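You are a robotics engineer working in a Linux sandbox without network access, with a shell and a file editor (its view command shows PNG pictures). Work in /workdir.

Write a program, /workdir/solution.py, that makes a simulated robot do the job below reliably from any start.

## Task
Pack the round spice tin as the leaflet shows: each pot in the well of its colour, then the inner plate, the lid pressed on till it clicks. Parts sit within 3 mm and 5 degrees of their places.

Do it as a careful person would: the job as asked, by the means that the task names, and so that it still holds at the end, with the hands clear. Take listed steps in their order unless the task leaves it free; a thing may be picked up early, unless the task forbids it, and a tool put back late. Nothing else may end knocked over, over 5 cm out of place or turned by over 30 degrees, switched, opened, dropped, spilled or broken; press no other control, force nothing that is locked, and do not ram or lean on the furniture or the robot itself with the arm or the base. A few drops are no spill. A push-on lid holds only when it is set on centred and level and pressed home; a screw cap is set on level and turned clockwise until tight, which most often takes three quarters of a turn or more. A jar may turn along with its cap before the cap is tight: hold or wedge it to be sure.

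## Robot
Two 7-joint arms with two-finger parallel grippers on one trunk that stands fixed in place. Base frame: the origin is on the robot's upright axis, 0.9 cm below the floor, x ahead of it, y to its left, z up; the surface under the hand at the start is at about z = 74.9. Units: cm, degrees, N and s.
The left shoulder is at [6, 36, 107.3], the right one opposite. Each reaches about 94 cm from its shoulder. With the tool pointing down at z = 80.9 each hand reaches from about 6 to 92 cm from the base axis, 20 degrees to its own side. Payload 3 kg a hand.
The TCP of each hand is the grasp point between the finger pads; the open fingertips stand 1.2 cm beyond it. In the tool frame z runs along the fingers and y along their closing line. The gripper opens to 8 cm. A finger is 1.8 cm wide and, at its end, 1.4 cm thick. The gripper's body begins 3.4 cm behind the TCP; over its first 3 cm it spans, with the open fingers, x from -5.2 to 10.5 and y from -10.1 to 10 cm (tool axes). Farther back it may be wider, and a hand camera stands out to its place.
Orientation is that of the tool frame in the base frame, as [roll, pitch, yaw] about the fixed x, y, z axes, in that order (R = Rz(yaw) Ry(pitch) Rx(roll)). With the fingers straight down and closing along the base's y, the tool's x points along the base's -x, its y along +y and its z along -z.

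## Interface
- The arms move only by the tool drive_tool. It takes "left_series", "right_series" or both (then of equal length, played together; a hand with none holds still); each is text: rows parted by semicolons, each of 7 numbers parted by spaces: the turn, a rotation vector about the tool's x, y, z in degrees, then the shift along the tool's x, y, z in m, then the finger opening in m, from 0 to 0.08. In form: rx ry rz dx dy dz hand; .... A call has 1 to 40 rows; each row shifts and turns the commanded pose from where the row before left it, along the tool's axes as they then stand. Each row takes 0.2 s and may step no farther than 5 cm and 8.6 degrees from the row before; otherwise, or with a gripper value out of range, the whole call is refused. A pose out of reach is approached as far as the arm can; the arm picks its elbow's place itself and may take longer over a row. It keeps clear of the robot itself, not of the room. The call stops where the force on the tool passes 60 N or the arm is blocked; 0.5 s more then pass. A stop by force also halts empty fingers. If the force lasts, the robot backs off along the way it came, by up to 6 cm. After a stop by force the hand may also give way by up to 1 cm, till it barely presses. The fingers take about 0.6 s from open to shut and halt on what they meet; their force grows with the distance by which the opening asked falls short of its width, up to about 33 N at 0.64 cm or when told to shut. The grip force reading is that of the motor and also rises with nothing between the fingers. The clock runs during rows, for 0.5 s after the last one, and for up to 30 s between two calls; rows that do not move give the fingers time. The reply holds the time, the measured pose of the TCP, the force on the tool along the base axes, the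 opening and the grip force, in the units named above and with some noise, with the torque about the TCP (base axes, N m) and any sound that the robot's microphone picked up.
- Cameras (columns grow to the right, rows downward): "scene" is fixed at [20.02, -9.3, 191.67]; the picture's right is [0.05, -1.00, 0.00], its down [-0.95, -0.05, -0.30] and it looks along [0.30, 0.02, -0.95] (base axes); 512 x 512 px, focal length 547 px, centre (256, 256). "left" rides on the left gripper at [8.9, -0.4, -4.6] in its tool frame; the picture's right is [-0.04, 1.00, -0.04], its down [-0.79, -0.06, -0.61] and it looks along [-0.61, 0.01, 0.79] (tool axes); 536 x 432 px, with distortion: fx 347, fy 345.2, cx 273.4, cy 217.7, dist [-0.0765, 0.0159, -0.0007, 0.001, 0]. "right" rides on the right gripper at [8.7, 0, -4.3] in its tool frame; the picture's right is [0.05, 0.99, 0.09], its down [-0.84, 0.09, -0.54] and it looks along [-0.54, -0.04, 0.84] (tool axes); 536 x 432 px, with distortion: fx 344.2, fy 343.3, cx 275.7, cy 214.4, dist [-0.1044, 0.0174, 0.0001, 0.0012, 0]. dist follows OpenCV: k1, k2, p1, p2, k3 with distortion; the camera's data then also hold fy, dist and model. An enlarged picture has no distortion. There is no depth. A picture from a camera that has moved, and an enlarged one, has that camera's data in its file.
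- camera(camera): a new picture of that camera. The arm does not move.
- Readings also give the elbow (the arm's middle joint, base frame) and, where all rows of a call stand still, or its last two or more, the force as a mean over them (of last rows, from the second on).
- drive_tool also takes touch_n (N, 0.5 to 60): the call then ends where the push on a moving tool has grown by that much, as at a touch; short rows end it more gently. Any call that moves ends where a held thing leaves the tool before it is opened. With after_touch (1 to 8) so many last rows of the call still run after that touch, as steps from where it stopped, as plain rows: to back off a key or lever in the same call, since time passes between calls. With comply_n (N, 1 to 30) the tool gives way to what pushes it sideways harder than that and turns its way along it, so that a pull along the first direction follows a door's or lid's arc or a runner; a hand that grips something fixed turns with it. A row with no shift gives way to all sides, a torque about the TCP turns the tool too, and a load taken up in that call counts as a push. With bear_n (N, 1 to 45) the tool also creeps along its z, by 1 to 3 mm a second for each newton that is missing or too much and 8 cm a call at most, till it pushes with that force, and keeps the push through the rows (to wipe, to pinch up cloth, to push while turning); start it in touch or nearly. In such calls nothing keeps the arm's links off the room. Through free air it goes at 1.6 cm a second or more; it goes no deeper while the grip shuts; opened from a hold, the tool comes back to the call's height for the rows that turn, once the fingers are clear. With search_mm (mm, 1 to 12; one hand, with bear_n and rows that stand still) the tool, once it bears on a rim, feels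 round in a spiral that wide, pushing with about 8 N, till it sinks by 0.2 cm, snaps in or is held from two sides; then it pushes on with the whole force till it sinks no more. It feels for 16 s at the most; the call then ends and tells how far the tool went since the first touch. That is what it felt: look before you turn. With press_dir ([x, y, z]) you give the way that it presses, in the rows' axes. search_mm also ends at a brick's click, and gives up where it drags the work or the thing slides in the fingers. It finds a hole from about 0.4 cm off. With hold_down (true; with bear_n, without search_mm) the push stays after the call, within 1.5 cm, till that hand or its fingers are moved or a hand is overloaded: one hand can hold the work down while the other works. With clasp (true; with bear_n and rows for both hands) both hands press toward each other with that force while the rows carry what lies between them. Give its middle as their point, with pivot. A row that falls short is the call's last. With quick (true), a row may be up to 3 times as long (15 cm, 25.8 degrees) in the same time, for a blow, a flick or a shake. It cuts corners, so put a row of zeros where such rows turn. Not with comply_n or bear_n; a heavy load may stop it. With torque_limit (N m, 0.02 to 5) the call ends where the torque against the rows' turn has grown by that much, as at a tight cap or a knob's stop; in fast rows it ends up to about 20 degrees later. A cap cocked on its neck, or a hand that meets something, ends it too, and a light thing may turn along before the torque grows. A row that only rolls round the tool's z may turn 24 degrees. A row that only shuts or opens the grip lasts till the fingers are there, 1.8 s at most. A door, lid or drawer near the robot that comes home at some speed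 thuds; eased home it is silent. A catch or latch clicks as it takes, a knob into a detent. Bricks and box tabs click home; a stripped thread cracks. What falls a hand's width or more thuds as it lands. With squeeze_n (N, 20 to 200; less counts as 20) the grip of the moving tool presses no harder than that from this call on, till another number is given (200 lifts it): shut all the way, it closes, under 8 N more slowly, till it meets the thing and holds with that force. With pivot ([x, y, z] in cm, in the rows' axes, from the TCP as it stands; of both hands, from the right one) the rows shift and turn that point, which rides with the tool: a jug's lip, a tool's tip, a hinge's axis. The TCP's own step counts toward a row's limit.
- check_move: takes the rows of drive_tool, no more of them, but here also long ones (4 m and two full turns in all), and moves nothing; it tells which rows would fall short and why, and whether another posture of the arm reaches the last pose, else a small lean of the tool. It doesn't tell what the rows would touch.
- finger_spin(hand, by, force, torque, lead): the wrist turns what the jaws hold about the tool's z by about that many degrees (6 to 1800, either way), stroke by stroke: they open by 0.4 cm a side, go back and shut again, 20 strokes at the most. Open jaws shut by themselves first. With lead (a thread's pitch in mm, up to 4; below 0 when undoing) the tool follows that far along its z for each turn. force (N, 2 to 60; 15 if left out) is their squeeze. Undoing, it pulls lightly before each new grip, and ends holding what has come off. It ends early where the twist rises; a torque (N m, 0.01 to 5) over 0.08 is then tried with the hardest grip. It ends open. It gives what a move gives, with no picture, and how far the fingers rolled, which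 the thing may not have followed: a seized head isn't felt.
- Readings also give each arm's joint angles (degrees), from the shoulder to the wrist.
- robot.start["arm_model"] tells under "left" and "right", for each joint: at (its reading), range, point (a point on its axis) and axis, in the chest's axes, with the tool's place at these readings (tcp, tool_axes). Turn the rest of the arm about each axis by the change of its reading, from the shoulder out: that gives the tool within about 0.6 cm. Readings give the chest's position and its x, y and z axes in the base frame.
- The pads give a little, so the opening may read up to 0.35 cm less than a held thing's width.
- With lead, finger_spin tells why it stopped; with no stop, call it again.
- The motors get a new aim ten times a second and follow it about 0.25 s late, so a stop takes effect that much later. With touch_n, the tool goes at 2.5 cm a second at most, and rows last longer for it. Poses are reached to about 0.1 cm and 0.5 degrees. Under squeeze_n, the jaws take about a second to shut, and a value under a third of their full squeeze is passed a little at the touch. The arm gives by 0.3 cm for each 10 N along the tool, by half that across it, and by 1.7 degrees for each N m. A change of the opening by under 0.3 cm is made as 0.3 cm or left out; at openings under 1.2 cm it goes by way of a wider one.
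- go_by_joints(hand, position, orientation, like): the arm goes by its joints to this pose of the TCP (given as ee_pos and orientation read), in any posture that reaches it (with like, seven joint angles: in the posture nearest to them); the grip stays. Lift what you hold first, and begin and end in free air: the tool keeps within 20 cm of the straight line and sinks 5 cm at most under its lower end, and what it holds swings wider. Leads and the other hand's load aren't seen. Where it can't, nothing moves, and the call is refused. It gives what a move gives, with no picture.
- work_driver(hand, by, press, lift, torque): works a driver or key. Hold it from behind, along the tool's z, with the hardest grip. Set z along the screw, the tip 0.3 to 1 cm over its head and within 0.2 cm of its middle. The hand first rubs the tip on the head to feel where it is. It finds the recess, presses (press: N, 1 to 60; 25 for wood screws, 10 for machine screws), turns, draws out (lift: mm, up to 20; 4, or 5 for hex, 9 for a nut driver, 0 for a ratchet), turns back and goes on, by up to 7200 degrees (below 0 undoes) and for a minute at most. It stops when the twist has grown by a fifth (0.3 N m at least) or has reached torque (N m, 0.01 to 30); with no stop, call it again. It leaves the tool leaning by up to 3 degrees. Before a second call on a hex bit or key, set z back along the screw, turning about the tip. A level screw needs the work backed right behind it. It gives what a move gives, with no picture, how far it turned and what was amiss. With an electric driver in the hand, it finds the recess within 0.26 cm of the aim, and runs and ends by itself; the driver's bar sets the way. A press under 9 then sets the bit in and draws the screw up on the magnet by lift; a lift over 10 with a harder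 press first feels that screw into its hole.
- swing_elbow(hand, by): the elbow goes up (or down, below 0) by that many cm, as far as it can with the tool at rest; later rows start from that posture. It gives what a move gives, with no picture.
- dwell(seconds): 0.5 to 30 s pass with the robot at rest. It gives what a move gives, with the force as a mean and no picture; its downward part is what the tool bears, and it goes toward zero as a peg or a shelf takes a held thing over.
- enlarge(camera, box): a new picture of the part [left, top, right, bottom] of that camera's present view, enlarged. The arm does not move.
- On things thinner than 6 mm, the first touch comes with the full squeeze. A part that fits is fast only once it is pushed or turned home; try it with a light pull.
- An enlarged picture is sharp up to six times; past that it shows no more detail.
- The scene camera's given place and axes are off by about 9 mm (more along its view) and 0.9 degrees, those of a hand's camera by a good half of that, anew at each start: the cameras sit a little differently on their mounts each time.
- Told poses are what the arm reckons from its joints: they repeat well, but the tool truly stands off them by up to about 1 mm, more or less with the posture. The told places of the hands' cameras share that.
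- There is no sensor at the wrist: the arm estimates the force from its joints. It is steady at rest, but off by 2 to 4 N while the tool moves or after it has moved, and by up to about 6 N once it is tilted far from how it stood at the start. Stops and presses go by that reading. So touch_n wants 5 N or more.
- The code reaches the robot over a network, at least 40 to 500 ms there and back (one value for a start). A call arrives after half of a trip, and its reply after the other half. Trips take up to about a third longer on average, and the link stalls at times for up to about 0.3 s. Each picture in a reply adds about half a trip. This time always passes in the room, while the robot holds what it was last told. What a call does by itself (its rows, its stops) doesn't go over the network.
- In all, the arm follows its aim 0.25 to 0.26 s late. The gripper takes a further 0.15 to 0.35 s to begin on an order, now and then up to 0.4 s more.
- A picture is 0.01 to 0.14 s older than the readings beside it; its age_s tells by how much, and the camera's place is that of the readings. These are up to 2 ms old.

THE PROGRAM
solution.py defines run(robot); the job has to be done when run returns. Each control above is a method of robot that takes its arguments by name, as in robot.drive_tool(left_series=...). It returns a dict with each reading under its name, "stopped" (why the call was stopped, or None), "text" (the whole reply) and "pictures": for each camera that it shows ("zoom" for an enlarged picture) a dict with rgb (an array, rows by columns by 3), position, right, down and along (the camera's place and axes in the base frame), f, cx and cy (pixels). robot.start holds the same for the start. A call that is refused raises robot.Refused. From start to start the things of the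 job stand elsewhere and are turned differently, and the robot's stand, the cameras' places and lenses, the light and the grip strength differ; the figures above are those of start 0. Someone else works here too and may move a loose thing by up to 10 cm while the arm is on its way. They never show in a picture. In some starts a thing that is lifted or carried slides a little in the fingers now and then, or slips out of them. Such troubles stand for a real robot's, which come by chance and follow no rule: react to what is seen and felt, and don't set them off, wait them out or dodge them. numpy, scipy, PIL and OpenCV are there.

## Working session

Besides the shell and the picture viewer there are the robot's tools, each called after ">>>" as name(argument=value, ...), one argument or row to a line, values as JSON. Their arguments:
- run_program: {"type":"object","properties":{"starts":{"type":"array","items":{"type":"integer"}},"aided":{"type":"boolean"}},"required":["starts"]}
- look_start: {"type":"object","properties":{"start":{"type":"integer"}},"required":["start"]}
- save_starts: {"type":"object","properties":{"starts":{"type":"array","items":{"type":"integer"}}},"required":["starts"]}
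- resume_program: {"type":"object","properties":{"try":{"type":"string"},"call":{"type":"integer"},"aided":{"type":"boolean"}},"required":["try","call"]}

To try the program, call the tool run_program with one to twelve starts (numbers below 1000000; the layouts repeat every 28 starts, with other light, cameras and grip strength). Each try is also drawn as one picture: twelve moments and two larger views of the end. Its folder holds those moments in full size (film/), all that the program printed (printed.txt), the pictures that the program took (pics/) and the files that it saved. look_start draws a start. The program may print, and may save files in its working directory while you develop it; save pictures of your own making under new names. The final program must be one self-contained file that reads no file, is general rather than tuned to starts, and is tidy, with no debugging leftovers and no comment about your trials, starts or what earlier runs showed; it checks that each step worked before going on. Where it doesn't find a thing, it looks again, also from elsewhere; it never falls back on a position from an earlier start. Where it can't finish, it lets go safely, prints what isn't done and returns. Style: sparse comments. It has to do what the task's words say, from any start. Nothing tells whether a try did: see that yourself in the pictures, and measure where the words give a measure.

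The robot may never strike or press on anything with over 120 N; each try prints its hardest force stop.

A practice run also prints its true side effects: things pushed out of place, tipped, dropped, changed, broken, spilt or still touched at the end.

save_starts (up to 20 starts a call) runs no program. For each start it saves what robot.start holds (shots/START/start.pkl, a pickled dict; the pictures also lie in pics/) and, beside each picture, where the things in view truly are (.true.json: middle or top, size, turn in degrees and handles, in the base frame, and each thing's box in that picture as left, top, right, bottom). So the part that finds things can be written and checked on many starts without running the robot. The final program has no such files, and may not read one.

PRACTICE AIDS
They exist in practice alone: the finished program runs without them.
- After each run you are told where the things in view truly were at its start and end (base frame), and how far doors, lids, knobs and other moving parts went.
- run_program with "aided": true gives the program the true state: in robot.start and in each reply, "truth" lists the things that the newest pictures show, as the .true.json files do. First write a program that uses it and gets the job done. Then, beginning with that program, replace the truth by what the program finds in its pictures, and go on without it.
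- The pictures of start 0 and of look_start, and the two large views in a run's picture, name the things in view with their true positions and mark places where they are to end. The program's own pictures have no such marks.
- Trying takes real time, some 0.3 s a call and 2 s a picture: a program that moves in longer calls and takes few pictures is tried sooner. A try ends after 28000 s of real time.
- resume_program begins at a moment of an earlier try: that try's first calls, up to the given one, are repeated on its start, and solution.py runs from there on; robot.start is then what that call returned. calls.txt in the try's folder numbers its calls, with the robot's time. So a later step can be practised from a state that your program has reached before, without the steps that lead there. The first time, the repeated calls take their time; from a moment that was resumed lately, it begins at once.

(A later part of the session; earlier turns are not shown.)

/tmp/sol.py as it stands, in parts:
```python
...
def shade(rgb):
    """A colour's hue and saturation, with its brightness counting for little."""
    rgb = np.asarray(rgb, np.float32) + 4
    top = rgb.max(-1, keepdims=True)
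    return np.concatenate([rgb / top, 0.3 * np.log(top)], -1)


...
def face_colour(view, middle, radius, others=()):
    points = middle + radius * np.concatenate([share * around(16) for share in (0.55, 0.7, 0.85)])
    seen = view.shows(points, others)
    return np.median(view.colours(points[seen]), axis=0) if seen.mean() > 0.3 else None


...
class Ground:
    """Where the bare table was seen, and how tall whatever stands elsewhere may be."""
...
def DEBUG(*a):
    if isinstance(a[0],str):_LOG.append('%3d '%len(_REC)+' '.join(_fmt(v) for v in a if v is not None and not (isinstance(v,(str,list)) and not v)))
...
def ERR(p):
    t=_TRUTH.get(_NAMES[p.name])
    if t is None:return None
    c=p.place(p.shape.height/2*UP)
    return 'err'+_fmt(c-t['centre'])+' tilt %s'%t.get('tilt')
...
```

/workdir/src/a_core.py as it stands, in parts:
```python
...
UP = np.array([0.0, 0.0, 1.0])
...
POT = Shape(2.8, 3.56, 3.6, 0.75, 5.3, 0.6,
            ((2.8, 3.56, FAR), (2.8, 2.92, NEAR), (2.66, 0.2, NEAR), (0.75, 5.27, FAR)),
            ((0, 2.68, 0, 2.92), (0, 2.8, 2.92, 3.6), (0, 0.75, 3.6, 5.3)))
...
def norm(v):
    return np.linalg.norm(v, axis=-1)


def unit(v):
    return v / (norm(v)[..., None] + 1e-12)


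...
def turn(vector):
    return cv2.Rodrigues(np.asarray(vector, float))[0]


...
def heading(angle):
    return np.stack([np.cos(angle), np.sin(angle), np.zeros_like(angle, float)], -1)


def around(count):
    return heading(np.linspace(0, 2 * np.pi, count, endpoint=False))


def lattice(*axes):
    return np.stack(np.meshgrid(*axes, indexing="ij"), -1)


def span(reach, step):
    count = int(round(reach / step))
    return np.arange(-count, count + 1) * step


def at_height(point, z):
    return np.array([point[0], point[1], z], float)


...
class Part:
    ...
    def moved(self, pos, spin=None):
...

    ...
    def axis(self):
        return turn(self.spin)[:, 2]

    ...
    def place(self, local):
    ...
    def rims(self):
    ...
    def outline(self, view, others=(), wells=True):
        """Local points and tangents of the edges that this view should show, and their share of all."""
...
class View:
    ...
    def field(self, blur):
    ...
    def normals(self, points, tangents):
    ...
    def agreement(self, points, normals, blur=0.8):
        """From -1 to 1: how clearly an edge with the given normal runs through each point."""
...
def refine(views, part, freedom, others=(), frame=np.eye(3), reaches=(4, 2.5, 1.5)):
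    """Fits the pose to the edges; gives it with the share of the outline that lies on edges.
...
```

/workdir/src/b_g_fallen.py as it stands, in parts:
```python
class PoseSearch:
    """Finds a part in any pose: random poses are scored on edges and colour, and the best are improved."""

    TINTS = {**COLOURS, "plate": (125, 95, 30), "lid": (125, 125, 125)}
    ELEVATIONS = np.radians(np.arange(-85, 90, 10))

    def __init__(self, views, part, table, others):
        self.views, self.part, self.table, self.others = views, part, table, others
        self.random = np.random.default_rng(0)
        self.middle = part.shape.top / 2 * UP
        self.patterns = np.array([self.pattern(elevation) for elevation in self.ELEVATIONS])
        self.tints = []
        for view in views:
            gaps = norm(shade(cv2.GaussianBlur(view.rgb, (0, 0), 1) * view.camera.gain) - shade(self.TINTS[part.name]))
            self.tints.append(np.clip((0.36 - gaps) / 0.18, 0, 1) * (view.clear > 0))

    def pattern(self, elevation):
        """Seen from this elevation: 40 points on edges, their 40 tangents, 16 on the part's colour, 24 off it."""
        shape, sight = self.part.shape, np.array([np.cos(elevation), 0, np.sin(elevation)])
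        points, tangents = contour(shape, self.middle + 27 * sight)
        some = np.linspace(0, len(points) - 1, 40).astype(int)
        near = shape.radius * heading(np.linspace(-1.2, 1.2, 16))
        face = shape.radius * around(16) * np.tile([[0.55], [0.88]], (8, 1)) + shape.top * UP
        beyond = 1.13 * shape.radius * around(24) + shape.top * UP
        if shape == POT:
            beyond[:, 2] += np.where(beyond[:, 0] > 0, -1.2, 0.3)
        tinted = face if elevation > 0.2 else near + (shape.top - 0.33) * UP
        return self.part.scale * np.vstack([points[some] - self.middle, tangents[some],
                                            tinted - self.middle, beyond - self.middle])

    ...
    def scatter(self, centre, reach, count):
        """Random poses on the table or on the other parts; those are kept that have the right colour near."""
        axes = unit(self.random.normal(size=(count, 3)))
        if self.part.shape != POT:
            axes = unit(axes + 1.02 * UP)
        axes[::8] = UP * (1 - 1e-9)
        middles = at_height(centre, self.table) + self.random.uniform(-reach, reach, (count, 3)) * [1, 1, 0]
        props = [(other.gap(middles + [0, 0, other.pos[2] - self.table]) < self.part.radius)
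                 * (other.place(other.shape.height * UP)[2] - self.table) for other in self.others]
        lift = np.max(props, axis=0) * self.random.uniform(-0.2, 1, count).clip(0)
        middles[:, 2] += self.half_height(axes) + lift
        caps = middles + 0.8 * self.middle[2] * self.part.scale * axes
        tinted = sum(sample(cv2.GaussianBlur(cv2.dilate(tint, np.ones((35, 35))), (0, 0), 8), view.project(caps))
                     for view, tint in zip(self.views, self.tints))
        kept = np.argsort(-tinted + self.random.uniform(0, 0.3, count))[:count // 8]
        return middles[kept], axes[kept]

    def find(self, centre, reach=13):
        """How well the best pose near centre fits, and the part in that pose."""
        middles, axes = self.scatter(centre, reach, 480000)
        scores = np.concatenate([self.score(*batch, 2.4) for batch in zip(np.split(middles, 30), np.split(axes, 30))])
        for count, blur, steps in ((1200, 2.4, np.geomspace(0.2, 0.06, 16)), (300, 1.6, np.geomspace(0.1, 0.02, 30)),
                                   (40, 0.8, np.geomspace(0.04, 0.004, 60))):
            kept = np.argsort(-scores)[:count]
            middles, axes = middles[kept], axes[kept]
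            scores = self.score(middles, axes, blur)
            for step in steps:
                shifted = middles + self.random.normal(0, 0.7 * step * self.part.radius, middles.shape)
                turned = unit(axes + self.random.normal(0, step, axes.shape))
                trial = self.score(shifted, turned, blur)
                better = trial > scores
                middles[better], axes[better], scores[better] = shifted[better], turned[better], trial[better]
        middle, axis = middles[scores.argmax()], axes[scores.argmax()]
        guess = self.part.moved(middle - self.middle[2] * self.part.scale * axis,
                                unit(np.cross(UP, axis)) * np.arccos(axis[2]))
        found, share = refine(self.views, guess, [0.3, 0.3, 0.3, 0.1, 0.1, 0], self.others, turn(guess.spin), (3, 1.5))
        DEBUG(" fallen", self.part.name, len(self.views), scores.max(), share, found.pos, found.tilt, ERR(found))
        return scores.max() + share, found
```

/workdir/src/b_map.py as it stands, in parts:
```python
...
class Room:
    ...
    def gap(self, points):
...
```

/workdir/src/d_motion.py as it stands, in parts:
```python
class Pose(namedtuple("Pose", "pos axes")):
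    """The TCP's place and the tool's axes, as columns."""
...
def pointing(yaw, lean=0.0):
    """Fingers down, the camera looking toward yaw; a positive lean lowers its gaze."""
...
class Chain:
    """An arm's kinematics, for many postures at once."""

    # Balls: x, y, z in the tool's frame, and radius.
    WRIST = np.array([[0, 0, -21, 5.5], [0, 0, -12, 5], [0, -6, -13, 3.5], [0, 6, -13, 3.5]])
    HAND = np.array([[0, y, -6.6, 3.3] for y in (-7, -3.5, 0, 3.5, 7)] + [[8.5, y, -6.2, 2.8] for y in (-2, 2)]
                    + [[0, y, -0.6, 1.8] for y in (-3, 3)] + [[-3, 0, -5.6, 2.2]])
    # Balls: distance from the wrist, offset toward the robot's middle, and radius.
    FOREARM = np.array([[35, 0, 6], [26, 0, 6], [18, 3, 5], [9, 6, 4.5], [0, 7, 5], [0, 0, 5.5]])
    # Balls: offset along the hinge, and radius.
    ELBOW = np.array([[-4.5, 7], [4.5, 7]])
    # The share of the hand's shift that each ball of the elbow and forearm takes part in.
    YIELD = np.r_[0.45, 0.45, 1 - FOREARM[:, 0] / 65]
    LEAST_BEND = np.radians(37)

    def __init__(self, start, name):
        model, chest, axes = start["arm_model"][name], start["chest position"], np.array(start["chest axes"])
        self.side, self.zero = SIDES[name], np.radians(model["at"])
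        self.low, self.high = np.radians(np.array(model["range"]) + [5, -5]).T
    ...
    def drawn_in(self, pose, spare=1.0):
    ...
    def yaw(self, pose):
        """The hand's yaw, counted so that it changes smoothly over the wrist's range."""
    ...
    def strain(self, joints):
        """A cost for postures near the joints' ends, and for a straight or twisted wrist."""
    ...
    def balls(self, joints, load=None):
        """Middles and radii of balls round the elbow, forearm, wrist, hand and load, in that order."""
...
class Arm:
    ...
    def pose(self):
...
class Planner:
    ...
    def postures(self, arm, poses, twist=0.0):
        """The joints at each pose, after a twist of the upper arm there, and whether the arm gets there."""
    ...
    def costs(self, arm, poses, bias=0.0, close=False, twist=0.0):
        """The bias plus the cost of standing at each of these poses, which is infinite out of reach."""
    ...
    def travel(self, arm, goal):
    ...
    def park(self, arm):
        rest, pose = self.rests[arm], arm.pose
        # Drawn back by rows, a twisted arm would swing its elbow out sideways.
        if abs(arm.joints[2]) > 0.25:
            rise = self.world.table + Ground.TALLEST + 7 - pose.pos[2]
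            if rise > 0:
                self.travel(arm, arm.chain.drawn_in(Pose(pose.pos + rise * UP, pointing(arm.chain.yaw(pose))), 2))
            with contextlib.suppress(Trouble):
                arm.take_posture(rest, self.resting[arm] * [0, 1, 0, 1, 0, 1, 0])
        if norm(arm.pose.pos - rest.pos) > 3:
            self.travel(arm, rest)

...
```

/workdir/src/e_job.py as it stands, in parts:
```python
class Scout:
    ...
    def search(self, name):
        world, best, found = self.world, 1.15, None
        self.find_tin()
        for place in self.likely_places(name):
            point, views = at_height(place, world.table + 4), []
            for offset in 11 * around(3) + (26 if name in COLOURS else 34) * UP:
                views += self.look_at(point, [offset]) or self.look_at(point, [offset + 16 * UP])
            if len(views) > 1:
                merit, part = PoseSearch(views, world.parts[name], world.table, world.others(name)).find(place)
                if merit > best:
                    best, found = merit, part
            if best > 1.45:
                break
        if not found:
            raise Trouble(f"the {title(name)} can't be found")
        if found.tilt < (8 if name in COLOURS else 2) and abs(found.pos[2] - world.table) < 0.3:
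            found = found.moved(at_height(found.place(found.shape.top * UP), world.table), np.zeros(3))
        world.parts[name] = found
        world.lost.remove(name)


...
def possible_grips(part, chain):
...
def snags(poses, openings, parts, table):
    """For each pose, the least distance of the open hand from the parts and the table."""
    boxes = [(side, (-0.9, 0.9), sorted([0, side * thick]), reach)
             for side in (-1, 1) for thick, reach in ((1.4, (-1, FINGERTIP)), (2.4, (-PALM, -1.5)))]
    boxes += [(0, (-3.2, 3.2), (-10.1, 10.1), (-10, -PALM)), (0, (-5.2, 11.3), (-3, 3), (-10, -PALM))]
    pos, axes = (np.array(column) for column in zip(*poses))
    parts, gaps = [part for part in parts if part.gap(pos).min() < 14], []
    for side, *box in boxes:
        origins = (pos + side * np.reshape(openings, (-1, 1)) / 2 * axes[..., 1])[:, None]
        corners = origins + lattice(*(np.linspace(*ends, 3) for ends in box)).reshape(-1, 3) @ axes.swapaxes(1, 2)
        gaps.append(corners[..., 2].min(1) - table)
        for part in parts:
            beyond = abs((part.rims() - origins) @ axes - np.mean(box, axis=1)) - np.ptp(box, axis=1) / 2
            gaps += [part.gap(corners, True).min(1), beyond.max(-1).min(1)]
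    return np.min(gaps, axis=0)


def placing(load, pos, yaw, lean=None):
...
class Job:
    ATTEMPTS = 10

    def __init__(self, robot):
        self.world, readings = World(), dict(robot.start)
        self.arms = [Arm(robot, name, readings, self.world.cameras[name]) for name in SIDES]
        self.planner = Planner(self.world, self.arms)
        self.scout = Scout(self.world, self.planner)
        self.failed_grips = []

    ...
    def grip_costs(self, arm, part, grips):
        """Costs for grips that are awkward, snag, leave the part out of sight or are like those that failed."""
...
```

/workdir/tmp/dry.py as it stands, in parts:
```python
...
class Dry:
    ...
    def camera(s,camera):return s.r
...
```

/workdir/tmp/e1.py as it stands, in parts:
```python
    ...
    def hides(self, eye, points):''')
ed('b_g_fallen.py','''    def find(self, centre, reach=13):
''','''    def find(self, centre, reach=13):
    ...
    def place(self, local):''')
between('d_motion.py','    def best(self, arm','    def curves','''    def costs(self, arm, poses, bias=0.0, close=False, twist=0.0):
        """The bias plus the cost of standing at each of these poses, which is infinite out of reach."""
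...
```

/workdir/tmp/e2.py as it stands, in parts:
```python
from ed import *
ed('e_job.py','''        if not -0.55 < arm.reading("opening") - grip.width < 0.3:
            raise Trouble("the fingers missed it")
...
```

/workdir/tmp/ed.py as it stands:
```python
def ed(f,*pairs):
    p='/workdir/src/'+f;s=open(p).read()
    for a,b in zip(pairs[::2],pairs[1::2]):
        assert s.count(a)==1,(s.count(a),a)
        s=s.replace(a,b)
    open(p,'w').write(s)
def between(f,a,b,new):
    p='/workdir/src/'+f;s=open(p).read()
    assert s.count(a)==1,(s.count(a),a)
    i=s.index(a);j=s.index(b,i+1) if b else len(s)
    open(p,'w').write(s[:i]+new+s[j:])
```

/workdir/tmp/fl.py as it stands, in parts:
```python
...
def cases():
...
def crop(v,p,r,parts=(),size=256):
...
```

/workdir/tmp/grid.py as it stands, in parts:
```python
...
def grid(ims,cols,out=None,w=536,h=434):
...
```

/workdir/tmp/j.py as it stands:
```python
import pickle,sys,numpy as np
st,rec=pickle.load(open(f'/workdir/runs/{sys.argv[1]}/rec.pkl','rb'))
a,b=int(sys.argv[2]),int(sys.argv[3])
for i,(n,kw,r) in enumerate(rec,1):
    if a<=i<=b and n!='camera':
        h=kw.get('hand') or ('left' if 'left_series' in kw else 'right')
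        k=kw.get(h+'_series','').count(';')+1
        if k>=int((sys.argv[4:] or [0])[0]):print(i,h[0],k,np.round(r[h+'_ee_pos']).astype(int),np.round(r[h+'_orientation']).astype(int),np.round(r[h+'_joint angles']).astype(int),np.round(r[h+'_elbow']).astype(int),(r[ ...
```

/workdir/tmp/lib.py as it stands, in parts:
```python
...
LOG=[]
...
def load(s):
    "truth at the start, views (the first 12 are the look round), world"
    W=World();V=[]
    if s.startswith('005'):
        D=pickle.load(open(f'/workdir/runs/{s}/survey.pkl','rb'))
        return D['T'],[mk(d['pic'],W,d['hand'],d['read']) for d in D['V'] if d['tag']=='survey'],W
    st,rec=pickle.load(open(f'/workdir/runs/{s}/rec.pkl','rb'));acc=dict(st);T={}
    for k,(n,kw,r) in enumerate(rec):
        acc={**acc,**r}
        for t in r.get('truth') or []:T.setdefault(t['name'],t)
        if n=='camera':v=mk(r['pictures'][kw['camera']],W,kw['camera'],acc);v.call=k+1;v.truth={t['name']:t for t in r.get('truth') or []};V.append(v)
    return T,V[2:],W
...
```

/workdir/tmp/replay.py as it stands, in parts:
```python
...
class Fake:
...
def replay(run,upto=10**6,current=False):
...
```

View /workdir/tmp/g.png

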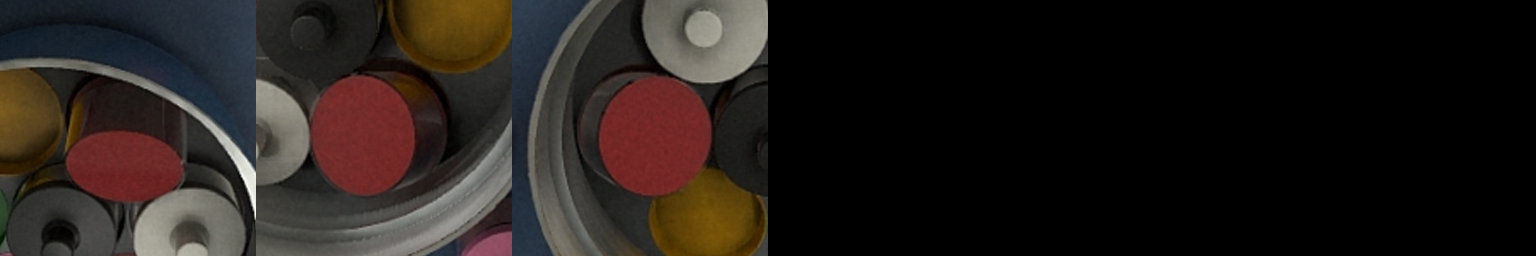

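```bash
cd /workdir/tmp; cat > f1.py <<'E'
from fl import *
C=cases();ims=[]
for i in map(int,sys.argv[1:]):
    c=C[i];ims+=[crop(v,c['truth']['centre'],c['part'].radius+3) for v in c['views']]
grid(ims,6,'g.png',256,256)
E
python3 f1.py 45 56 60 50 14 39
```

```text
(no output)
```

View /workdir/tmp/g.png

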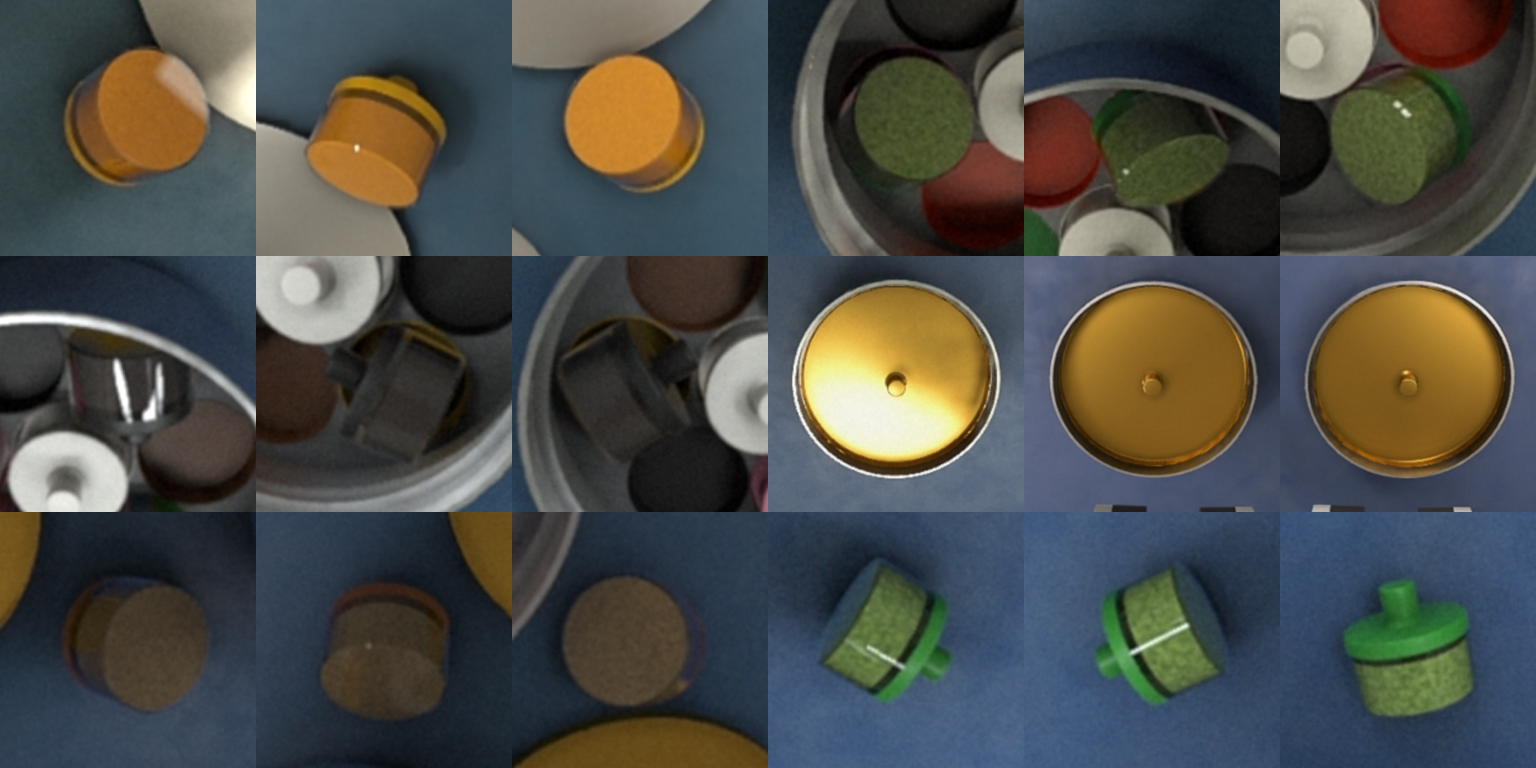

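```bash
cd /workdir/tmp; cat > e3.py <<'E'
from ed import *
ed('b_g_fallen.py','''        face = shape.radius * around(16) * np.tile([[0.55], [0.88]], (8, 1)) + shape.top * UP
''','''        face = shape.radius * around(16) * np.tile([[0.55], [0.88]], (8, 1)) + shape.top * (elevation > 0) * UP
''','''            beyond[:, 2] += np.where(beyond[:, 0] > 0, -1.2, 0.3)
        tinted = face if elevation > 0.2 else near + (shape.top - 0.33) * UP
''','''            beyond[:, 2] = np.where(beyond[:, 0] * elevation > 0, -0.3, shape.top + 0.3)
        tinted = near + (shape.top - 0.33) * UP if -0.5 < elevation < 0.2 else face
''')
between('b_g_fallen.py','    def find(self',None,'''    def distinct(self, middles, axes, scores, grain, count):
        """The numbers of the best poses, of which no two are alike."""
        order = np.argsort(-scores)
        cells = np.round(np.hstack([middles / self.part.radius, axes])[order] / grain)
        return order[np.sort(np.unique(cells, axis=0, return_index=True)[1])[:count]]

    def judge(self, middle, axis):
        guess = self.part.moved(middle - self.middle[2] * self.part.scale * axis,
                                unit(np.cross(UP, axis)) * np.arccos(axis[2]))
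        found, share = refine(self.views, guess, [0.3, 0.3, 0.3, 0.1, 0.1, 0], self.others, turn(guess.spin), (3, 1.5))
        score = self.score(found.place(self.middle)[None], found.axis[None], 0.8)[0]
        DEBUG(found, score, share)
        return score + share, found

    def find(self, centre, reach=13):
        """How well the best pose near centre fits, and the part in that pose."""
        middles, axes = self.scatter(centre, reach, 480000)
        scores = np.concatenate([self.score(*batch, 2.4) for batch in zip(np.split(middles, 30), np.split(axes, 30))])
        size = 1.0 if self.part.shape == POT else 0.25
        for grain, count, blur, steps in ((0.4, 1200, 2.4, np.geomspace(0.2, 0.06, 16)),
                                          (0.3, 300, 1.6, np.geomspace(0.1, 0.02, 30)),
                                          (0.3, 60, 0.8, np.geomspace(0.04, 0.004, 60))):
            kept = self.distinct(middles, axes, scores, grain * size, count)
            middles, axes = middles[kept], axes[kept]
            scores = self.score(middles, axes, blur)
            for step in steps:
                shifted = middles + self.random.normal(0, 0.7 * step * self.part.radius, middles.shape)
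                turned = unit(axes + self.random.normal(0, step, axes.shape))
                trial = self.score(shifted, turned, blur)
                better = trial > scores
                middles[better], axes[better], scores[better] = shifted[better], turned[better], trial[better]
        return max((self.judge(middles[k], axes[k]) for k in self.distinct(middles, axes, scores, 0.3 * size, 24)),
                   key=lambda option: option[0])
''')
ed('e_job.py','''                if merit > best:
''','''                DEBUG(" fallen", name, len(views), merit, part.pos, part.tilt, ERR(part))
                if merit > best:
''')
E
python3 e3.py; cat > f2.py <<'E'
from fl import *
from multiprocessing import Pool
C=cases()
def one(i):
    c=C[i];LOG.clear();t=time.time()
    m,p=PoseSearch(c['views'],c['part'],c['table'],c['others']).find(c['centre'])
    def ok(p):return norm((p.place(p.shape.height/2*UP)-c['truth']['centre'])*[1,1,.7])<(.45 if p.shape==POT else .55) and abs(p.tilt-c['truth']['tilt'])<7
    H=[l for l in LOG if isinstance(l[0],Part)]
    g=max([h for h in H if ok(h[0])],key=lambda h:sum(h[1:]),default=(None,0,0));b=max([h for h in H if not ok(h[0])],key=lambda h:sum(h[1:]),default=(p,0,0))
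    for v in c['views']:v.fields={}
    return i,ok(p),sum(g[1:]),sum(b[1:]),'%2d %-6s %3d %s good %s bad %s t%.0f d%.1f %.0fs'%(i,p.name,c['truth']['tilt'],'ok' if ok(p) else 'XX',np.array(g[1:]),np.array(b[1:]),b[0].tilt,norm(b[0].place(p.shape.height/2*UP)-c['truth']['centre']),time.time()-t)
with Pool(2) as P:R=P.map(one,list(map(int,sys.argv[1:])) or range(len(C)),1)
for r in R:
    if sys.argv[1:] or r[2]-r[3]<.3 or r[2]<1.6:print(r[4])
print(sum(r[1] for r in R),'of',len(R),'good',np.sort([r[2] for r in R])[:8],'bad',np.sort([r[3] for r in R])[-8:])
E
time python3 f2.py
```

```text
 4 brown    0 ok good [1.3  0.79] bad [1.18 0.66] t8 d0.1 4s
 6 brown    0 ok good [1.08 0.78] bad [1.02 0.61] t178 d1.3 4s
 7 brown    0 ok good [1.26 0.8 ] bad [1.18 0.61] t8 d0.3 4s
10 red      0 ok good [1.37 0.72] bad [1.29 0.55] t8 d0.2 4s
11 yellow   0 ok good [1.42 0.77] bad [1.33 0.67] t9 d0.3 4s
12 green    0 ok good [1.04 0.82] bad [0.94 0.67] t177 d1.2 4s
13 black    0 ok good [1.06 0.74] bad [0.98 0.54] t179 d1.2 4s
19 white    0 ok good [1.29 0.65] bad [1.23 0.54] t9 d0.4 4s
20 red    140 ok good [0.68 0.8 ] bad [0.75 0.42] t170 d6.4 4s
22 green    0 ok good [1.13 0.87] bad [1.06 0.64] t178 d1.3 4s
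23 white    0 ok good [1.24 0.85] bad [1.21 0.61] t176 d1.2 4s
24 pink    44 ok good [1.09 0.7 ] bad [1.13 0.59] t140 d1.4 5s
26 pink     0 ok good [1.32 0.76] bad [1.27 0.61] t11 d0.3 4s
30 pink     0 ok good [1.43 0.69] bad [1.31 0.54] t8 d0.2 4s
31 white    0 ok good [1.27 0.81] bad [1.19 0.65] t9 d0.2 4s
33 pink     0 ok good [1.27 0.87] bad [1.26 0.64] t176 d1.1 5s
34 green    0 ok good [1.29 0.77] bad [1.22 0.64] t8 d0.2 5s
35 black    0 ok good [1.03 0.78] bad [1.   0.59] t9 d0.2 4s
38 green   90 ok good [0.83 0.69] bad [0.63 0.47] t93 d0.5 4s
40 red      0 ok good [1.32 0.71] bad [1.25 0.59] t8 d0.1 4s
41 black   24 ok good [1.06 0.73] bad [1.03 0.51] t17 d0.2 4s
44 black    0 ok good [1.12 0.76] bad [1.16 0.65] t176 d1.3 4s
46 brown    0 ok good [1.33 0.82] bad [1.24 0.64] t8 d0.1 4s
47 yellow   0 ok good [1.19 0.81] bad [1.1 0.7] t7 d0.1 5s
48 green    0 ok good [1.36 0.76] bad [1.27 0.55] t11 d0.1 4s
49 white    0 ok good [1.22 0.81] bad [1.19 0.57] t175 d1.3 4s
50 plate    0 XX good [1.32 0.7 ] bad [1.35 0.68] t2 d1.6 4s
51 red      0 ok good [1.23 0.69] bad [1.15 0.61] t10 d0.3 4s
52 white    0 ok good [1.28 0.85] bad [1.2  0.69] t9 d0.1 4s
53 brown    0 ok good [1.11 0.82] bad [1.03 0.75] t9 d0.0 4s
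55 green    0 ok good [1.19 0.54] bad [1.16 0.48] t9 d0.3 4s
56 green  140 ok good [0.66 0.64] bad [0.59 0.45] t142 d10.3 5s
57 green  140 ok good [0.75 0.7 ] bad [0.69 0.56] t151 d0.4 4s
59 white    0 ok good [1.32 0.78] bad [1.28 0.59] t166 d1.1 4s
60 black   90 XX good [0 0] bad [0.76 0.41] t160 d6.4 4s
59 of 61 good [0.   1.3  1.44 1.48 1.52 1.69 1.7  1.72] bad [1.88 1.89 1.89 1.9  1.99 2.01 2.03 2.03]
real	2m13.622s
user	4m13.490s
sys	0m5.522s
```

```bash
cd /workdir/tmp; cat > e4.py <<'E'
from ed import *
ed('b_g_fallen.py','''    def judge(self, middle, axis):
''','''    def knob_score(self, part):
        """The knob tells a pot's cap from its base, and the plate from the tin's rim."""
        total = 0.0
        for view in self.views:
            local, tangents, _ = part.outline(view, self.others)
            knob = norm(local[:, :2]) < 1.5
            if knob.sum() > 5:
                points = part.place(local[knob])
                total += view.agreement(points, view.normals(points, tangents[knob] @ turn(part.spin).T)).mean() - 0.25
        return 0.6 * total / len(self.views)

    def judge(self, middle, axis):
''','''found.axis[None], 0.8)[0]
''','''found.axis[None], 0.8)[0] + self.knob_score(found)
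''')
E
python3 e4.py; cat > f3.py <<'E'
from fl import *
C=cases();ims=[]
for i in map(int,sys.argv[1:]):
    c=C[i];LOG.clear();S=PoseSearch(c['views'],c['part'],c['table'],c['others']);m,p=S.find(c['truth']['centre'],1.5)
    print(m,p.tilt,p.place(2.65*UP)-c['truth']['centre'],[l[1:] for l in LOG if l[0] is p],[S.score(p.place(S.middle)[None],p.axis[None],b) for b in (2.4,1.6,.8)])
    ims+=[crop(v,c['truth']['centre'],6,[(p.place(p.outline(v,c['others'])[0]),(0,255,255))]) for v in c['views']]
    for v,t in zip(c['views'],S.tints):
        v.rgb=np.dstack([t,norm(v.field(.8)),norm(v.field(.8))])*255;ims.append(crop(v,c['truth']['centre'],6))
grid(ims,6,'g.png',256,256)
E
python3 f3.py 60 56
```

```text
1.1061616275028072 173.14769509165077 [ 0.17 -0.06 -0.09] [(np.float64(0.7355545987488136), np.float64(0.3706070287539936))] [array([0.77]), array([0.77]), array([0.74])]
1.3117801950944918 139.52307613339133 [ 0.   -0.1   0.18] [(np.float64(0.6545563990604973), np.float64(0.6572237960339944))] [array([0.63]), array([0.67]), array([0.65])]
```

View /workdir/tmp/g.png

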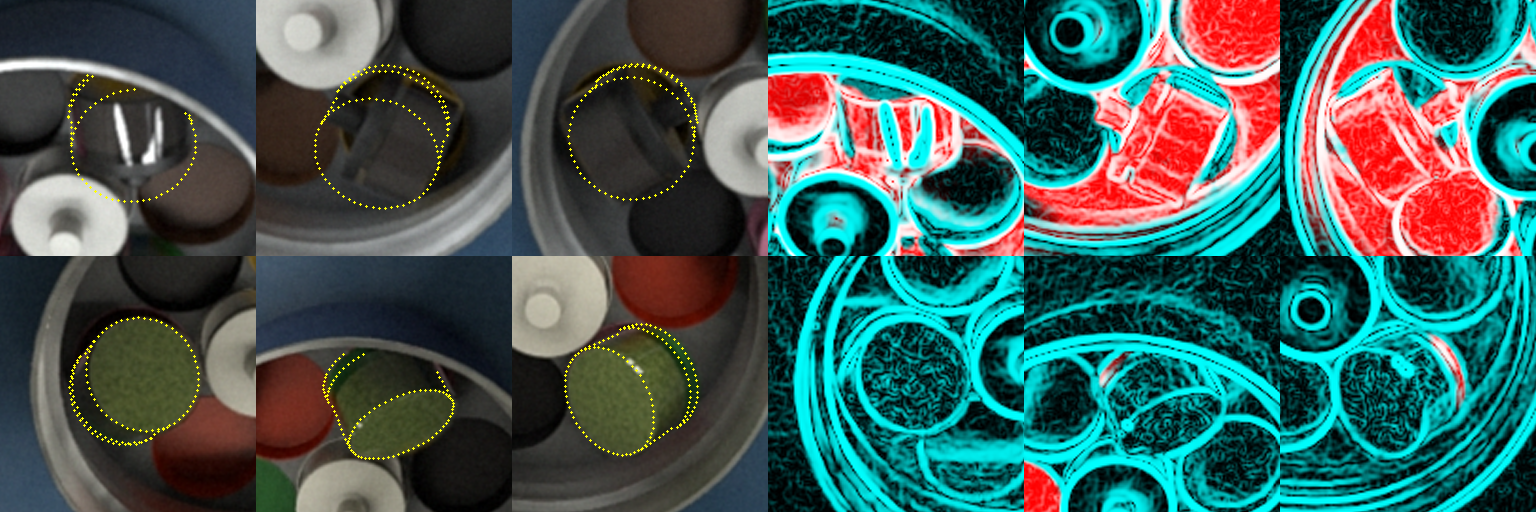

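```bash
cd /workdir/tmp; cat > f4.py <<'E'
from fl import *
C=cases()
c=C[60];S=PoseSearch(c['views'],c['part'],c['table'],c['others']);R=[]
for a in np.radians(np.arange(0,360,4)):
    ax=heading(a);ms=np.array(c['truth']['centre'])+lattice(span(1.2,.15),span(1.2,.15),span(.15,.15)).reshape(-1,3);s=S.score(ms,np.tile(ax,(len(ms),1)),1.6);R.append((s.max(),a,ms[s.argmax()]))
s,a,m=max(R,key=lambda r:r[0]);LOG.clear();mer,p=S.judge(m,heading(a));print(s,a,mer,LOG[-1][1:],p.tilt,[S.score(p.place(S.middle)[None],p.axis[None],b) for b in (2.4,1.6,.8)])
cols={}
for c in C:
    if c['part'].shape==POT and c['truth']['tilt']>80:
        for v in c['views'][1:]:cols.setdefault(c['part'].name,[]).append(face_colour(v,np.array(c['truth']['centre'])+1.5*UP,1.2).round())
for k,v in cols.items():print(k,np.median(v,0),len(v))
E
python3 f4.py
```

```text
0.6363606250447303 3.351032163829113 1.2683917158766034 (np.float64(0.74744930749964), np.float64(0.5209424083769634)) 89.52602781837946 [array([0.63]), array([0.64]), array([0.65])]
brown [68.5 60.5 43. ] 2
pink [135.  91.  93.] 8
red [102.5  40.   40. ] 4
green [ 73. 102.  55.] 12
yellow [169.5 115.   44. ] 2
black [43.5 42.5 42.5] 2
```

```bash
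cd /workdir/tmp; cat > e5.py <<'E'
from ed import *
ed('b_g_fallen.py','''        """The numbers of the best poses, of which no two are alike."""
''','''        """The numbers of the best poses in each of five ranges of tilt, of which no two are alike."""
''','''        return order[np.sort(np.unique(cells, axis=0, return_index=True)[1])[:count]]
''','''        order = order[np.sort(np.unique(cells, axis=0, return_index=True)[1])]
        ranges = np.round(np.arccos(axes[order, 2]) * 4 / np.pi)
        return np.concatenate([order[ranges == k][:count] for k in range(5)])
''','(0.4, 1200, 2.4','(0.4, 400, 2.4','(0.3, 300, 1.6','(0.3, 100, 1.6','(0.3, 60, 0.8','(0.3, 20, 0.8','0.3 * size, 24)','0.3 * size, 8)',
'''    ELEVATIONS =''','''    SPICES = {"red": (120, 42, 44), "pink": (150, 100, 102), "yellow": (175, 115, 36), "green": (78, 100, 52),
              "brown": (85, 66, 44)}
    ELEVATIONS =''','''        self.tints = []
''','''        self.tints, wanted = [], shade([self.TINTS[part.name], {**self.TINTS, **self.SPICES}[part.name]])
''','''            gaps = norm(shade(cv2.GaussianBlur(view.rgb, (0, 0), 1) * view.camera.gain) - shade(self.TINTS[part.name]))
''','''            gaps = norm(shade(cv2.GaussianBlur(view.rgb, (0, 0), 1) * view.camera.gain)[..., None, :] - wanted).min(-1)
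''')
E
python3 e5.py; sed -i "s/if not ok(h\[0\])\],key/if not ok(h[0]) and (abs(h[0].tilt-c['truth']['tilt'])>15 or norm(h[0].place(p.shape.height\/2*UP)-c['truth']['centre'])>.8)],key/" f2.py; time python3 f2.py
```

```text
24 pink    44 ok good [1.28 0.7 ] bad [1.1 0.6] t139 d1.4 5s
35 black    0 ok good [1.11 0.77] bad [1.03 0.62] t177 d1.1 5s
44 black    0 ok good [1.24 0.74] bad [1.16 0.66] t176 d1.3 5s
50 plate    0 XX good [1.37 0.62] bad [1.39 0.67] t5 d0.8 4s
55 green    0 ok good [1.33 0.54] bad [1.11 0.49] t177 d1.1 5s
57 green  140 ok good [1.24 0.72] bad [1.19 0.51] t157 d0.7 5s
60 black   90 XX good [0 0] bad [0.7  0.44] t159 d6.4 5s
59 of 61 good [0.   1.64 1.68 1.76 1.8  1.82 1.85 1.87] bad [1.86 1.87 1.87 1.88 1.89 1.89 1.9  2.06]
real	2m31.686s
user	4m54.542s
sys	0m5.250s
```

```bash
cd /workdir/tmp; bash lg 015_start28 78 86 xxx | cut -c1-130; python3 j.py 015_start28 79 86; python3 j.py 015_start25 150 156; python3 j.py 015_start25 242 248;  python3 j.py 015_start32 299 302; cat replay.py | head -40
```

```text
 78  fallen brown 3 1.33 0.82 [93.99 24.29 74.76] 1.91 err[0.13 0.04 -0.10] tilt 0
 78 grasp brown 65.75 left -22.62 [0.59 -0.25 -0.77] [-0.64 0.00 -0.77] 1.38 4.94 0.00 False
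 78  route left 0 0.43 0.00 35.00
 79 L 9 [79.58 24.74 109.84] [-0.07 0.03 0.09] [-0.70 0.00 -1.00] 3.15
 80   posture left [0.70 -28.60 1.60 116.40 0.80 92.10 2.10]
 80  route left 32 8.85 0.00 53.19
 81 L 32 [89.17 26.15 86.04] [0.03 -0.06 -0.03] [-0.60 -2.30 0.30] 3.15
 82  see brown 0.68 0.52 [0.39 -0.18 -0.00] err[0.50 -0.16 -0.11] tilt 0
 83 L 4 [92.30 24.85 82.41] [-0.08 0.01 0.02] [-1.30 -2.20 0.90] 3.15
 84  see brown 0.59 0.38 [-0.08 0.05 0.00] err[0.42 -0.11 -0.11] tilt 0
 85 L 8 [93.91 24.32 80.04] [-0.04 0.12 -0.22] [-2.20 -0.90 -2.30] 3.15 ['the left forearm leant on something, up to 43 N', 'harde
 86 L 3 [93.99 24.20 80.34] [0.08 -0.12 0.30] [-2.60 -0.70 -0.80] 1.33 ['hardest press of base, trunk or arm so far: 41 N']
79 l 9 [ 80  25 110] [180   0 -94] [ 30  46 -41  55  28  88  84] [ 32  27 125] 
80 l 1 [ 45  34 128] [-180    0  180] [  1 -29   2 116   1  92   2] [ -2  36 139] 
81 l 32 [89 26 86] [-180   40  158] [  1  57  10  77  26  10 -43] [ 37  34 118] 
83 l 4 [92 25 82] [180  40 157] [  4  69   6  60  23  14 -39] [ 38  33 111] 
85 l 8 [94 24 80] [-180   40  157] [  6  78   4  45  21  20 -35] [ 38  32 106] 
86 l 3 [94 24 80] [180  40 157] [  6  78   4  45  21  20 -35] [ 38  32 106] 
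151 r 31 [52 26 96] [180 -14 -42] [ 48  55  18  51 -30  80 -72] [ 25 -12 119] 
153 r 21 [44 29 97] [-180  -14   77] [  24   45   46   86  -35   49 -180] [ 28 -20 125] 
155 r 23 [ 39  24 109] [-180   -1   77] [  23   34   52   82  -26   76 -182] [ 24 -22 131] 
156 r 1 [ 45 -34 128] [180   0 180] [  0 -28   2 116   1  92   2] [ -2 -36 139] 
243 l 19 [ 45  34 128] [ 180    0 -180] [ 24 -30 -15 116  -8  93  11] [ -1  42 139] 
244 r 29 [50 25 87] [-177   12 -124] [ 43  45  14  86 -19  39  11] [ 25 -15 124] 
246 r 2 [50 25 90] [-177   12 -124] [ 43  43  15  86 -19  42  10] [ 25 -16 125] 
247 r 21 [ 51  23 109] [-180    0 -125] [ 42  41  18  58 -12  82   3] [ 24 -16 126] 
248 l 1 [ 45  34 128] [ 180    0 -180] [  1 -28   2 116   1  92   2] [ -2  36 139] 
299 l 3 [ 45 -26  79] [180  40  66] [  9  72  53  93 -24  23 -63] [ 36  25 113] 
300 l 6 [ 47 -22  84] [180  40  66] [  0  65  57 101 -23  26 -63] [ 37  29 117] 
301 l 18 [ 47 -20 109] [180   0  66] [ 12  39  59  80 -33  79 -43] [ 27  24 129] 
302 l 12 [ 47 -20 109] [180   0  66] [ 34  28  26  81 -12  74 -54] [ 22  21 132] 
import sys,glob,pickle,os
os.environ['OMP_NUM_THREADS']='1';os.environ['OPENBLAS_NUM_THREADS']='1'
sys.path[:0]=['/workdir/tmp']
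from grid import grid
class End(BaseException):pass
class Fake:
    class Refused(Exception):pass
    def __init__(s,run,upto):
        s.start,s.rec=pickle.load(open(f'/workdir/runs/{run}/rec.pkl','rb'));s.k=0;s.upto=min(upto,len(s.rec))
    def __getattr__(s,n):
        def call(**kw):
            if s.k>=s.upto:raise End
            m,k,r=s.rec[s.k];s.k+=1
            if m!=n:print('DIVERGED at',s.k,m,n);raise End
            return r
        return call
def replay(run,upto=10**6,current=False):
    g={'__name__':'sol'}
    src=''.join(open(f).read() for f in sorted(glob.glob('/workdir/src/*.py')))+open('/workdir/tmp/devtail.py').read() if current else open(f'/workdir/runs/{run}/solution.py').read()
    open('/tmp/sol.py','w').write(src);exec(compile(src,'/tmp/sol.py','exec'),g);g['np'].set_printoptions(precision=2,suppress=True,linewidth=170)
    f=Fake(run,upto);job=g['Job'](g['_Proxy'](f))
    try:job.pack()
    except End:pass
    except g['Trouble'] as e:g['exc']=e;print('Trouble',e)
    g['job']=job;g['rec']=f.rec
    return g
def draw(view,parts,others=(),k=1,text=''):
    import cv2,numpy as np
    im=cv2.resize(view.rgb.clip(0,255).astype(np.uint8)[...,::-1],None,fx=k,fy=k,interpolation=cv2.INTER_CUBIC)
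    for p,c in zip(parts,[(0,255,0),(0,0,255),(255,255,0),(255,0,255)]*5):
        l=p.outline(view,others)[0]
        if len(l):
            for u in view.project(p.place(l)):cv2.circle(im,tuple(int(v) for v in (u+.5)*k),1 if k>1.2 else 0,c,-1)
    cv2.putText(im,text,(5,im.shape[0]-8),0,.6,(255,255,255),2);return im
```

```bash
cd /workdir/tmp; cat > a1.py <<'E'
from replay import *
g=replay('015_start28',78);job=g['job'];W=job.world
for a in job.arms:a.robot=None;a.readings.pop('pictures',0)
W.sightings=[]
import lib
def conv(o,seen={}):
    if id(o) in seen:return seen[id(o)]
    n=type(o).__name__
    if isinstance(o,tuple) and hasattr(lib,n):return getattr(lib,n)(*[conv(x) for x in o])
    if isinstance(o,dict):return {conv(k):conv(v) for k,v in o.items()}
    if isinstance(o,list):return [conv(x) for x in o]
    if type(o).__module__=='sol':
        r=seen[id(o)]=object.__new__(getattr(lib,n));r.__dict__.update(conv(o.__dict__));return r
    return o
pickle.dump(conv(job),open('job28.pkl','wb'))
E
python3 a1.py; cat > a2.py <<'E'
from lib import *
job=pickle.load(open('job28.pkl','rb'));W=job.world;arm=job.arms[0];p=W.parts['brown'];P=job.planner
gs=possible_grips(p,arm.chain);b=job.grip_costs(arm,p,gs);poses=[g.pose for g in gs]
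for tw in (0,.45,-.45,.8,-.8):
    c=P.costs(arm,poses,b,True,tw)
    for k in np.argsort(c)[:2]:
        q,ok=P.postures(arm,[poses[k]],tw);m,r=arm.chain.balls(q)
        print(tw,'%.0f bias %.0f strain %.0f'%(c[k],b[k],arm.chain.strain(q)[0]),poses[k].axes[:,2],np.degrees(q[0]).round(),(W.room.gap(m)-r)[0,:5].round(1),(W.room.gap(m)-r)[0,5:].min().round(1),m[0,:2].mean(0).round())
E
python3 a2.py; sed -n '/^class Room/,$p' ../src/b_map.py
```

```text
brown pot: it isn't where it was; looking again
0 114 bias 66 strain 2 [ 0.59 -0.25 -0.77] [  9.  77.  -2.  47.  33.  20. -41.] [ 9.3  1.7 11.1 13.3 20.7] 0.3 [ 38.  31. 106.]
0 128 bias 56 strain 0 [ 0.5  -0.21 -0.84] [ 12.  81. -12.  37.  32.  32. -32.] [ 8.6  1.  10.8 13.4 20.9] -0.1 [ 38.  31. 104.]
0.45 227 bias 5 strain 20 [ 0.65 -0.27 -0.71] [  -7.   80.   26.   52.  -13.   10. -201.] [ 5.1 -3.4  4.5  8.5 16.1] 0.5 [ 39.  36. 106.]
0.45 237 bias 6 strain 7 [ 0.53 -0.22 -0.82] [  -5.   81.   26.   42.  -20.   26. -195.] [ 5.5 -3.4  4.7  9.  16.8] 0.1 [ 39.  35. 105.]
-0.45 107 bias 66 strain 1 [ 0.59 -0.25 -0.77] [ 19.  81. -26.  43.  64.  27. -49.] [ 8.8  4.4 14.1 15.6 22.7] 0.3 [ 38.  29. 105.]
-0.45 114 bias 56 strain 0 [ 0.5  -0.21 -0.84] [ 16.  83. -26.  35.  49.  36. -36.] [ 8.7  2.1 12.  14.3 21.8] -0.1 [ 38.  30. 104.]
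0.8 276 bias 2 strain 3 [ 0.53 -0.22 -0.82] [  -9.   89.   46.   35.  -46.   32. -189.] [ 3.8 -3.4  0.4  6.8 15.3] -0.3 [ 38.  35. 102.]
0.8 303 bias 56 strain 0 [ 0.5  -0.21 -0.84] [-10.  88.  46.  36. -46.  35.  -8.] [ 4.  -3.5  0.8  7.  15.4] -0.1 [ 38.  35. 103.]
-0.8 109 bias 66 strain 4 [ 0.59 -0.25 -0.77] [ 26.  86. -46.  42.  85.  34. -52.] [ 8.1  6.4 15.2 16.9 23.6] 0.3 [ 37.  27. 104.]
-0.8 113 bias 56 strain 2 [ 0.5  -0.21 -0.84] [ 21.  88. -46.  33.  71.  41. -39.] [ 8.1  3.4 13.2 15.2 22.5] -0.1 [ 38.  30. 103.]
class Room:
    """Distances to the things that are not to be touched."""

    def __init__(self, ground, parts, leaflet):
        self.chart, self.table = Chart(1.0), ground.table
        self.cells = self.chart.level(self.table)
        on_table = ground.chart.read(ground.top.astype(np.uint8), self.cells) > 0
        self.clutter = ground.heights(self.chart, parts, leaflet) * ndimage.binary_dilation(on_table, iterations=6)
        self.clutter *= ndimage.binary_dilation((self.clutter > 0) & ndimage.binary_erosion(on_table, iterations=2),
                                                iterations=8)
        tops = np.maximum(self.clutter, leaflet.heights(self.cells))
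        self.space = ndimage.distance_transform_edt(on_table & (tops == 0))
        # There may be a wall anywhere beside or behind the table.
        in_front = (np.cumsum(on_table, axis=0) == 0) & (abs(self.cells[..., 1]) < 58)
        tops[(ndimage.distance_transform_edt(~on_table) > 3) & ~in_front] = 90
        self.gaps = ndimage.distance_transform_edt(tops[..., None] <= np.arange(45))

    def gap(self, points):
        cells = points - at_height(self.chart.low, self.table)
        return ndimage.map_coordinates(self.gaps, np.moveaxis(cells, -1, 0), order=1, mode="nearest")

    def patches(self, mask, least):
        """The cells of each connected patch of the mask, largest first."""
        labels, count = ndimage.label(mask)
        patches = [self.cells[labels == k + 1] for k in range(count)]
        return sorted((patch for patch in patches if len(patch) >= least), key=len, reverse=True)
```

```bash
cd /workdir/tmp; grep -h " grasp " ../runs/01[345]*/log.txt | awk '$4>25{printf "%s:%d ",$3,$4}' | cut -c1-900; echo; cat > e6.py <<'E'
from ed import *
ed('b_g_fallen.py','''        if self.part.shape != POT:
            axes = unit(axes + 1.02 * UP)
''','''        if self.part.shape == POT:
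            axes[1::4] = unit(axes[1::4] * [1, 1, 0])
        else:
            axes = unit(axes + 1.02 * UP)
''','''self.random.uniform(-0.2, 1, count).clip(0)
''','''self.random.uniform(0, 1, count) ** 2
''','''+ self.knob_score(found)
''','''+ self.knob_score(found)
        levels = self.table + np.array([0, found.shape.seat * found.scale])
        score += 0.15 * (found.tilt < 4 and abs(found.pos[2] - levels).min() < 0.35)
''')
ed('d_motion.py','''[[35, 0, 6], [26''','''[[35, 0, 7], [26''','[[-4.5, 7], [4.5, 7]]','[[-4.5, 8.5], [4.5, 8.5]]',
'''            rise = self.world.table + Ground.TALLEST + 7 - pose.pos[2]
            if rise > 0:
                self.travel(arm, arm.chain.drawn_in(Pose(pose.pos + rise * UP, pointing(arm.chain.yaw(pose))), 2))
''','''            level, shares = self.world.table + Ground.TALLEST + 7, np.linspace(0, 1, 8)
            if pose.pos[2] < level - 1:
                highs = [arm.chain.drawn_in(Pose(at_height(pose.pos + share * (rest.pos - pose.pos), level),
                                                 pointing(arm.chain.yaw(pose))), 2) for share in shares]
                self.travel(arm, highs[self.costs(arm, highs, 10 * shares).argmin()])
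''')
ed('e_job.py','ATTEMPTS = 10','ATTEMPTS = 16','''        for part in parts:
            beyond = abs((part.rims() - origins) @ axes - np.mean(box, axis=1)) - np.ptp(box, axis=1) / 2
            gaps += [part.gap(corners, True).min(1), beyond.max(-1).min(1)]
''','''        for part in parts:
            gaps.append(part.gap(corners, True).min(1))
            for rim in np.array_split(part.rims(), int(part.radius)):
                beyond = abs((rim - origins) @ axes - np.mean(box, axis=1)) - np.ptp(box, axis=1) / 2
                gaps.append(beyond.max(-1).min(1))
''','''                if merit > best:
''','''                merit -= 0.2 * (len(views) < 3)
                if merit > best:
''')
E
python3 e6.py; python3 f2.py; cat > mem.py <<'E'
from replay import *
import resource
rss=lambda:resource.getrusage(0).ru_maxrss//1024
class F(Fake):
    last=0
    def __getattr__(s,n):
        if rss()>F.last+20:F.last=rss();print(s.k,rss(),end=' | ')
        return Fake.__getattr__(s,n)
import replay as R;R.Fake=F
g=replay('015_start22',120,True);print(rss())
E
python3 mem.py
```

```text
brown:36 brown:637 brown:841 brown:853 brown:863 brown:853 brown:845 brown:875 brown:895 pink:278 pink:307 pink:348 pink:367 pink:418 pink:430 pink:482 pink:485 pink:353 pink:53 pink:53 pink:53 pink:53 pink:53 pink:53 pink:53 pink:53 red:359 red:404 red:473 red:544 red:591 red:655 red:693 red:711 green:358 green:351 green:416 green:404 green:417 green:465 green:467 green:474 green:498 pink:75 red:29 red:49 red:34 red:52 red:69 red:83 green:72 brown:65 brown:35 green:157 green:164 green:158 green:153 green:193 green:52 black:523 black:549 black:575 black:636 black:660 black:699 black:171 black:288 black:742 

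20 red    140 XX good [0 0] bad [0.8  0.49] t155 d0.8 5s
24 pink    44 ok good [1.27 0.71] bad [1.12 0.58] t140 d1.4 5s
50 plate    0 XX good [1.35 0.63] bad [1.38 0.67] t5 d0.9 5s
60 black   90 XX good [0 0] bad [0.77 0.38] t171 d6.5 6s
58 of 61 good [0.   0.   1.74 1.74 1.78 1.81 1.87 1.95] bad [1.87 1.87 1.87 1.87 1.88 1.89 1.91 2.05]
0 153 | 11 174 | 26 196 | 28 297 | Trouble the right arm stopped short
297
```

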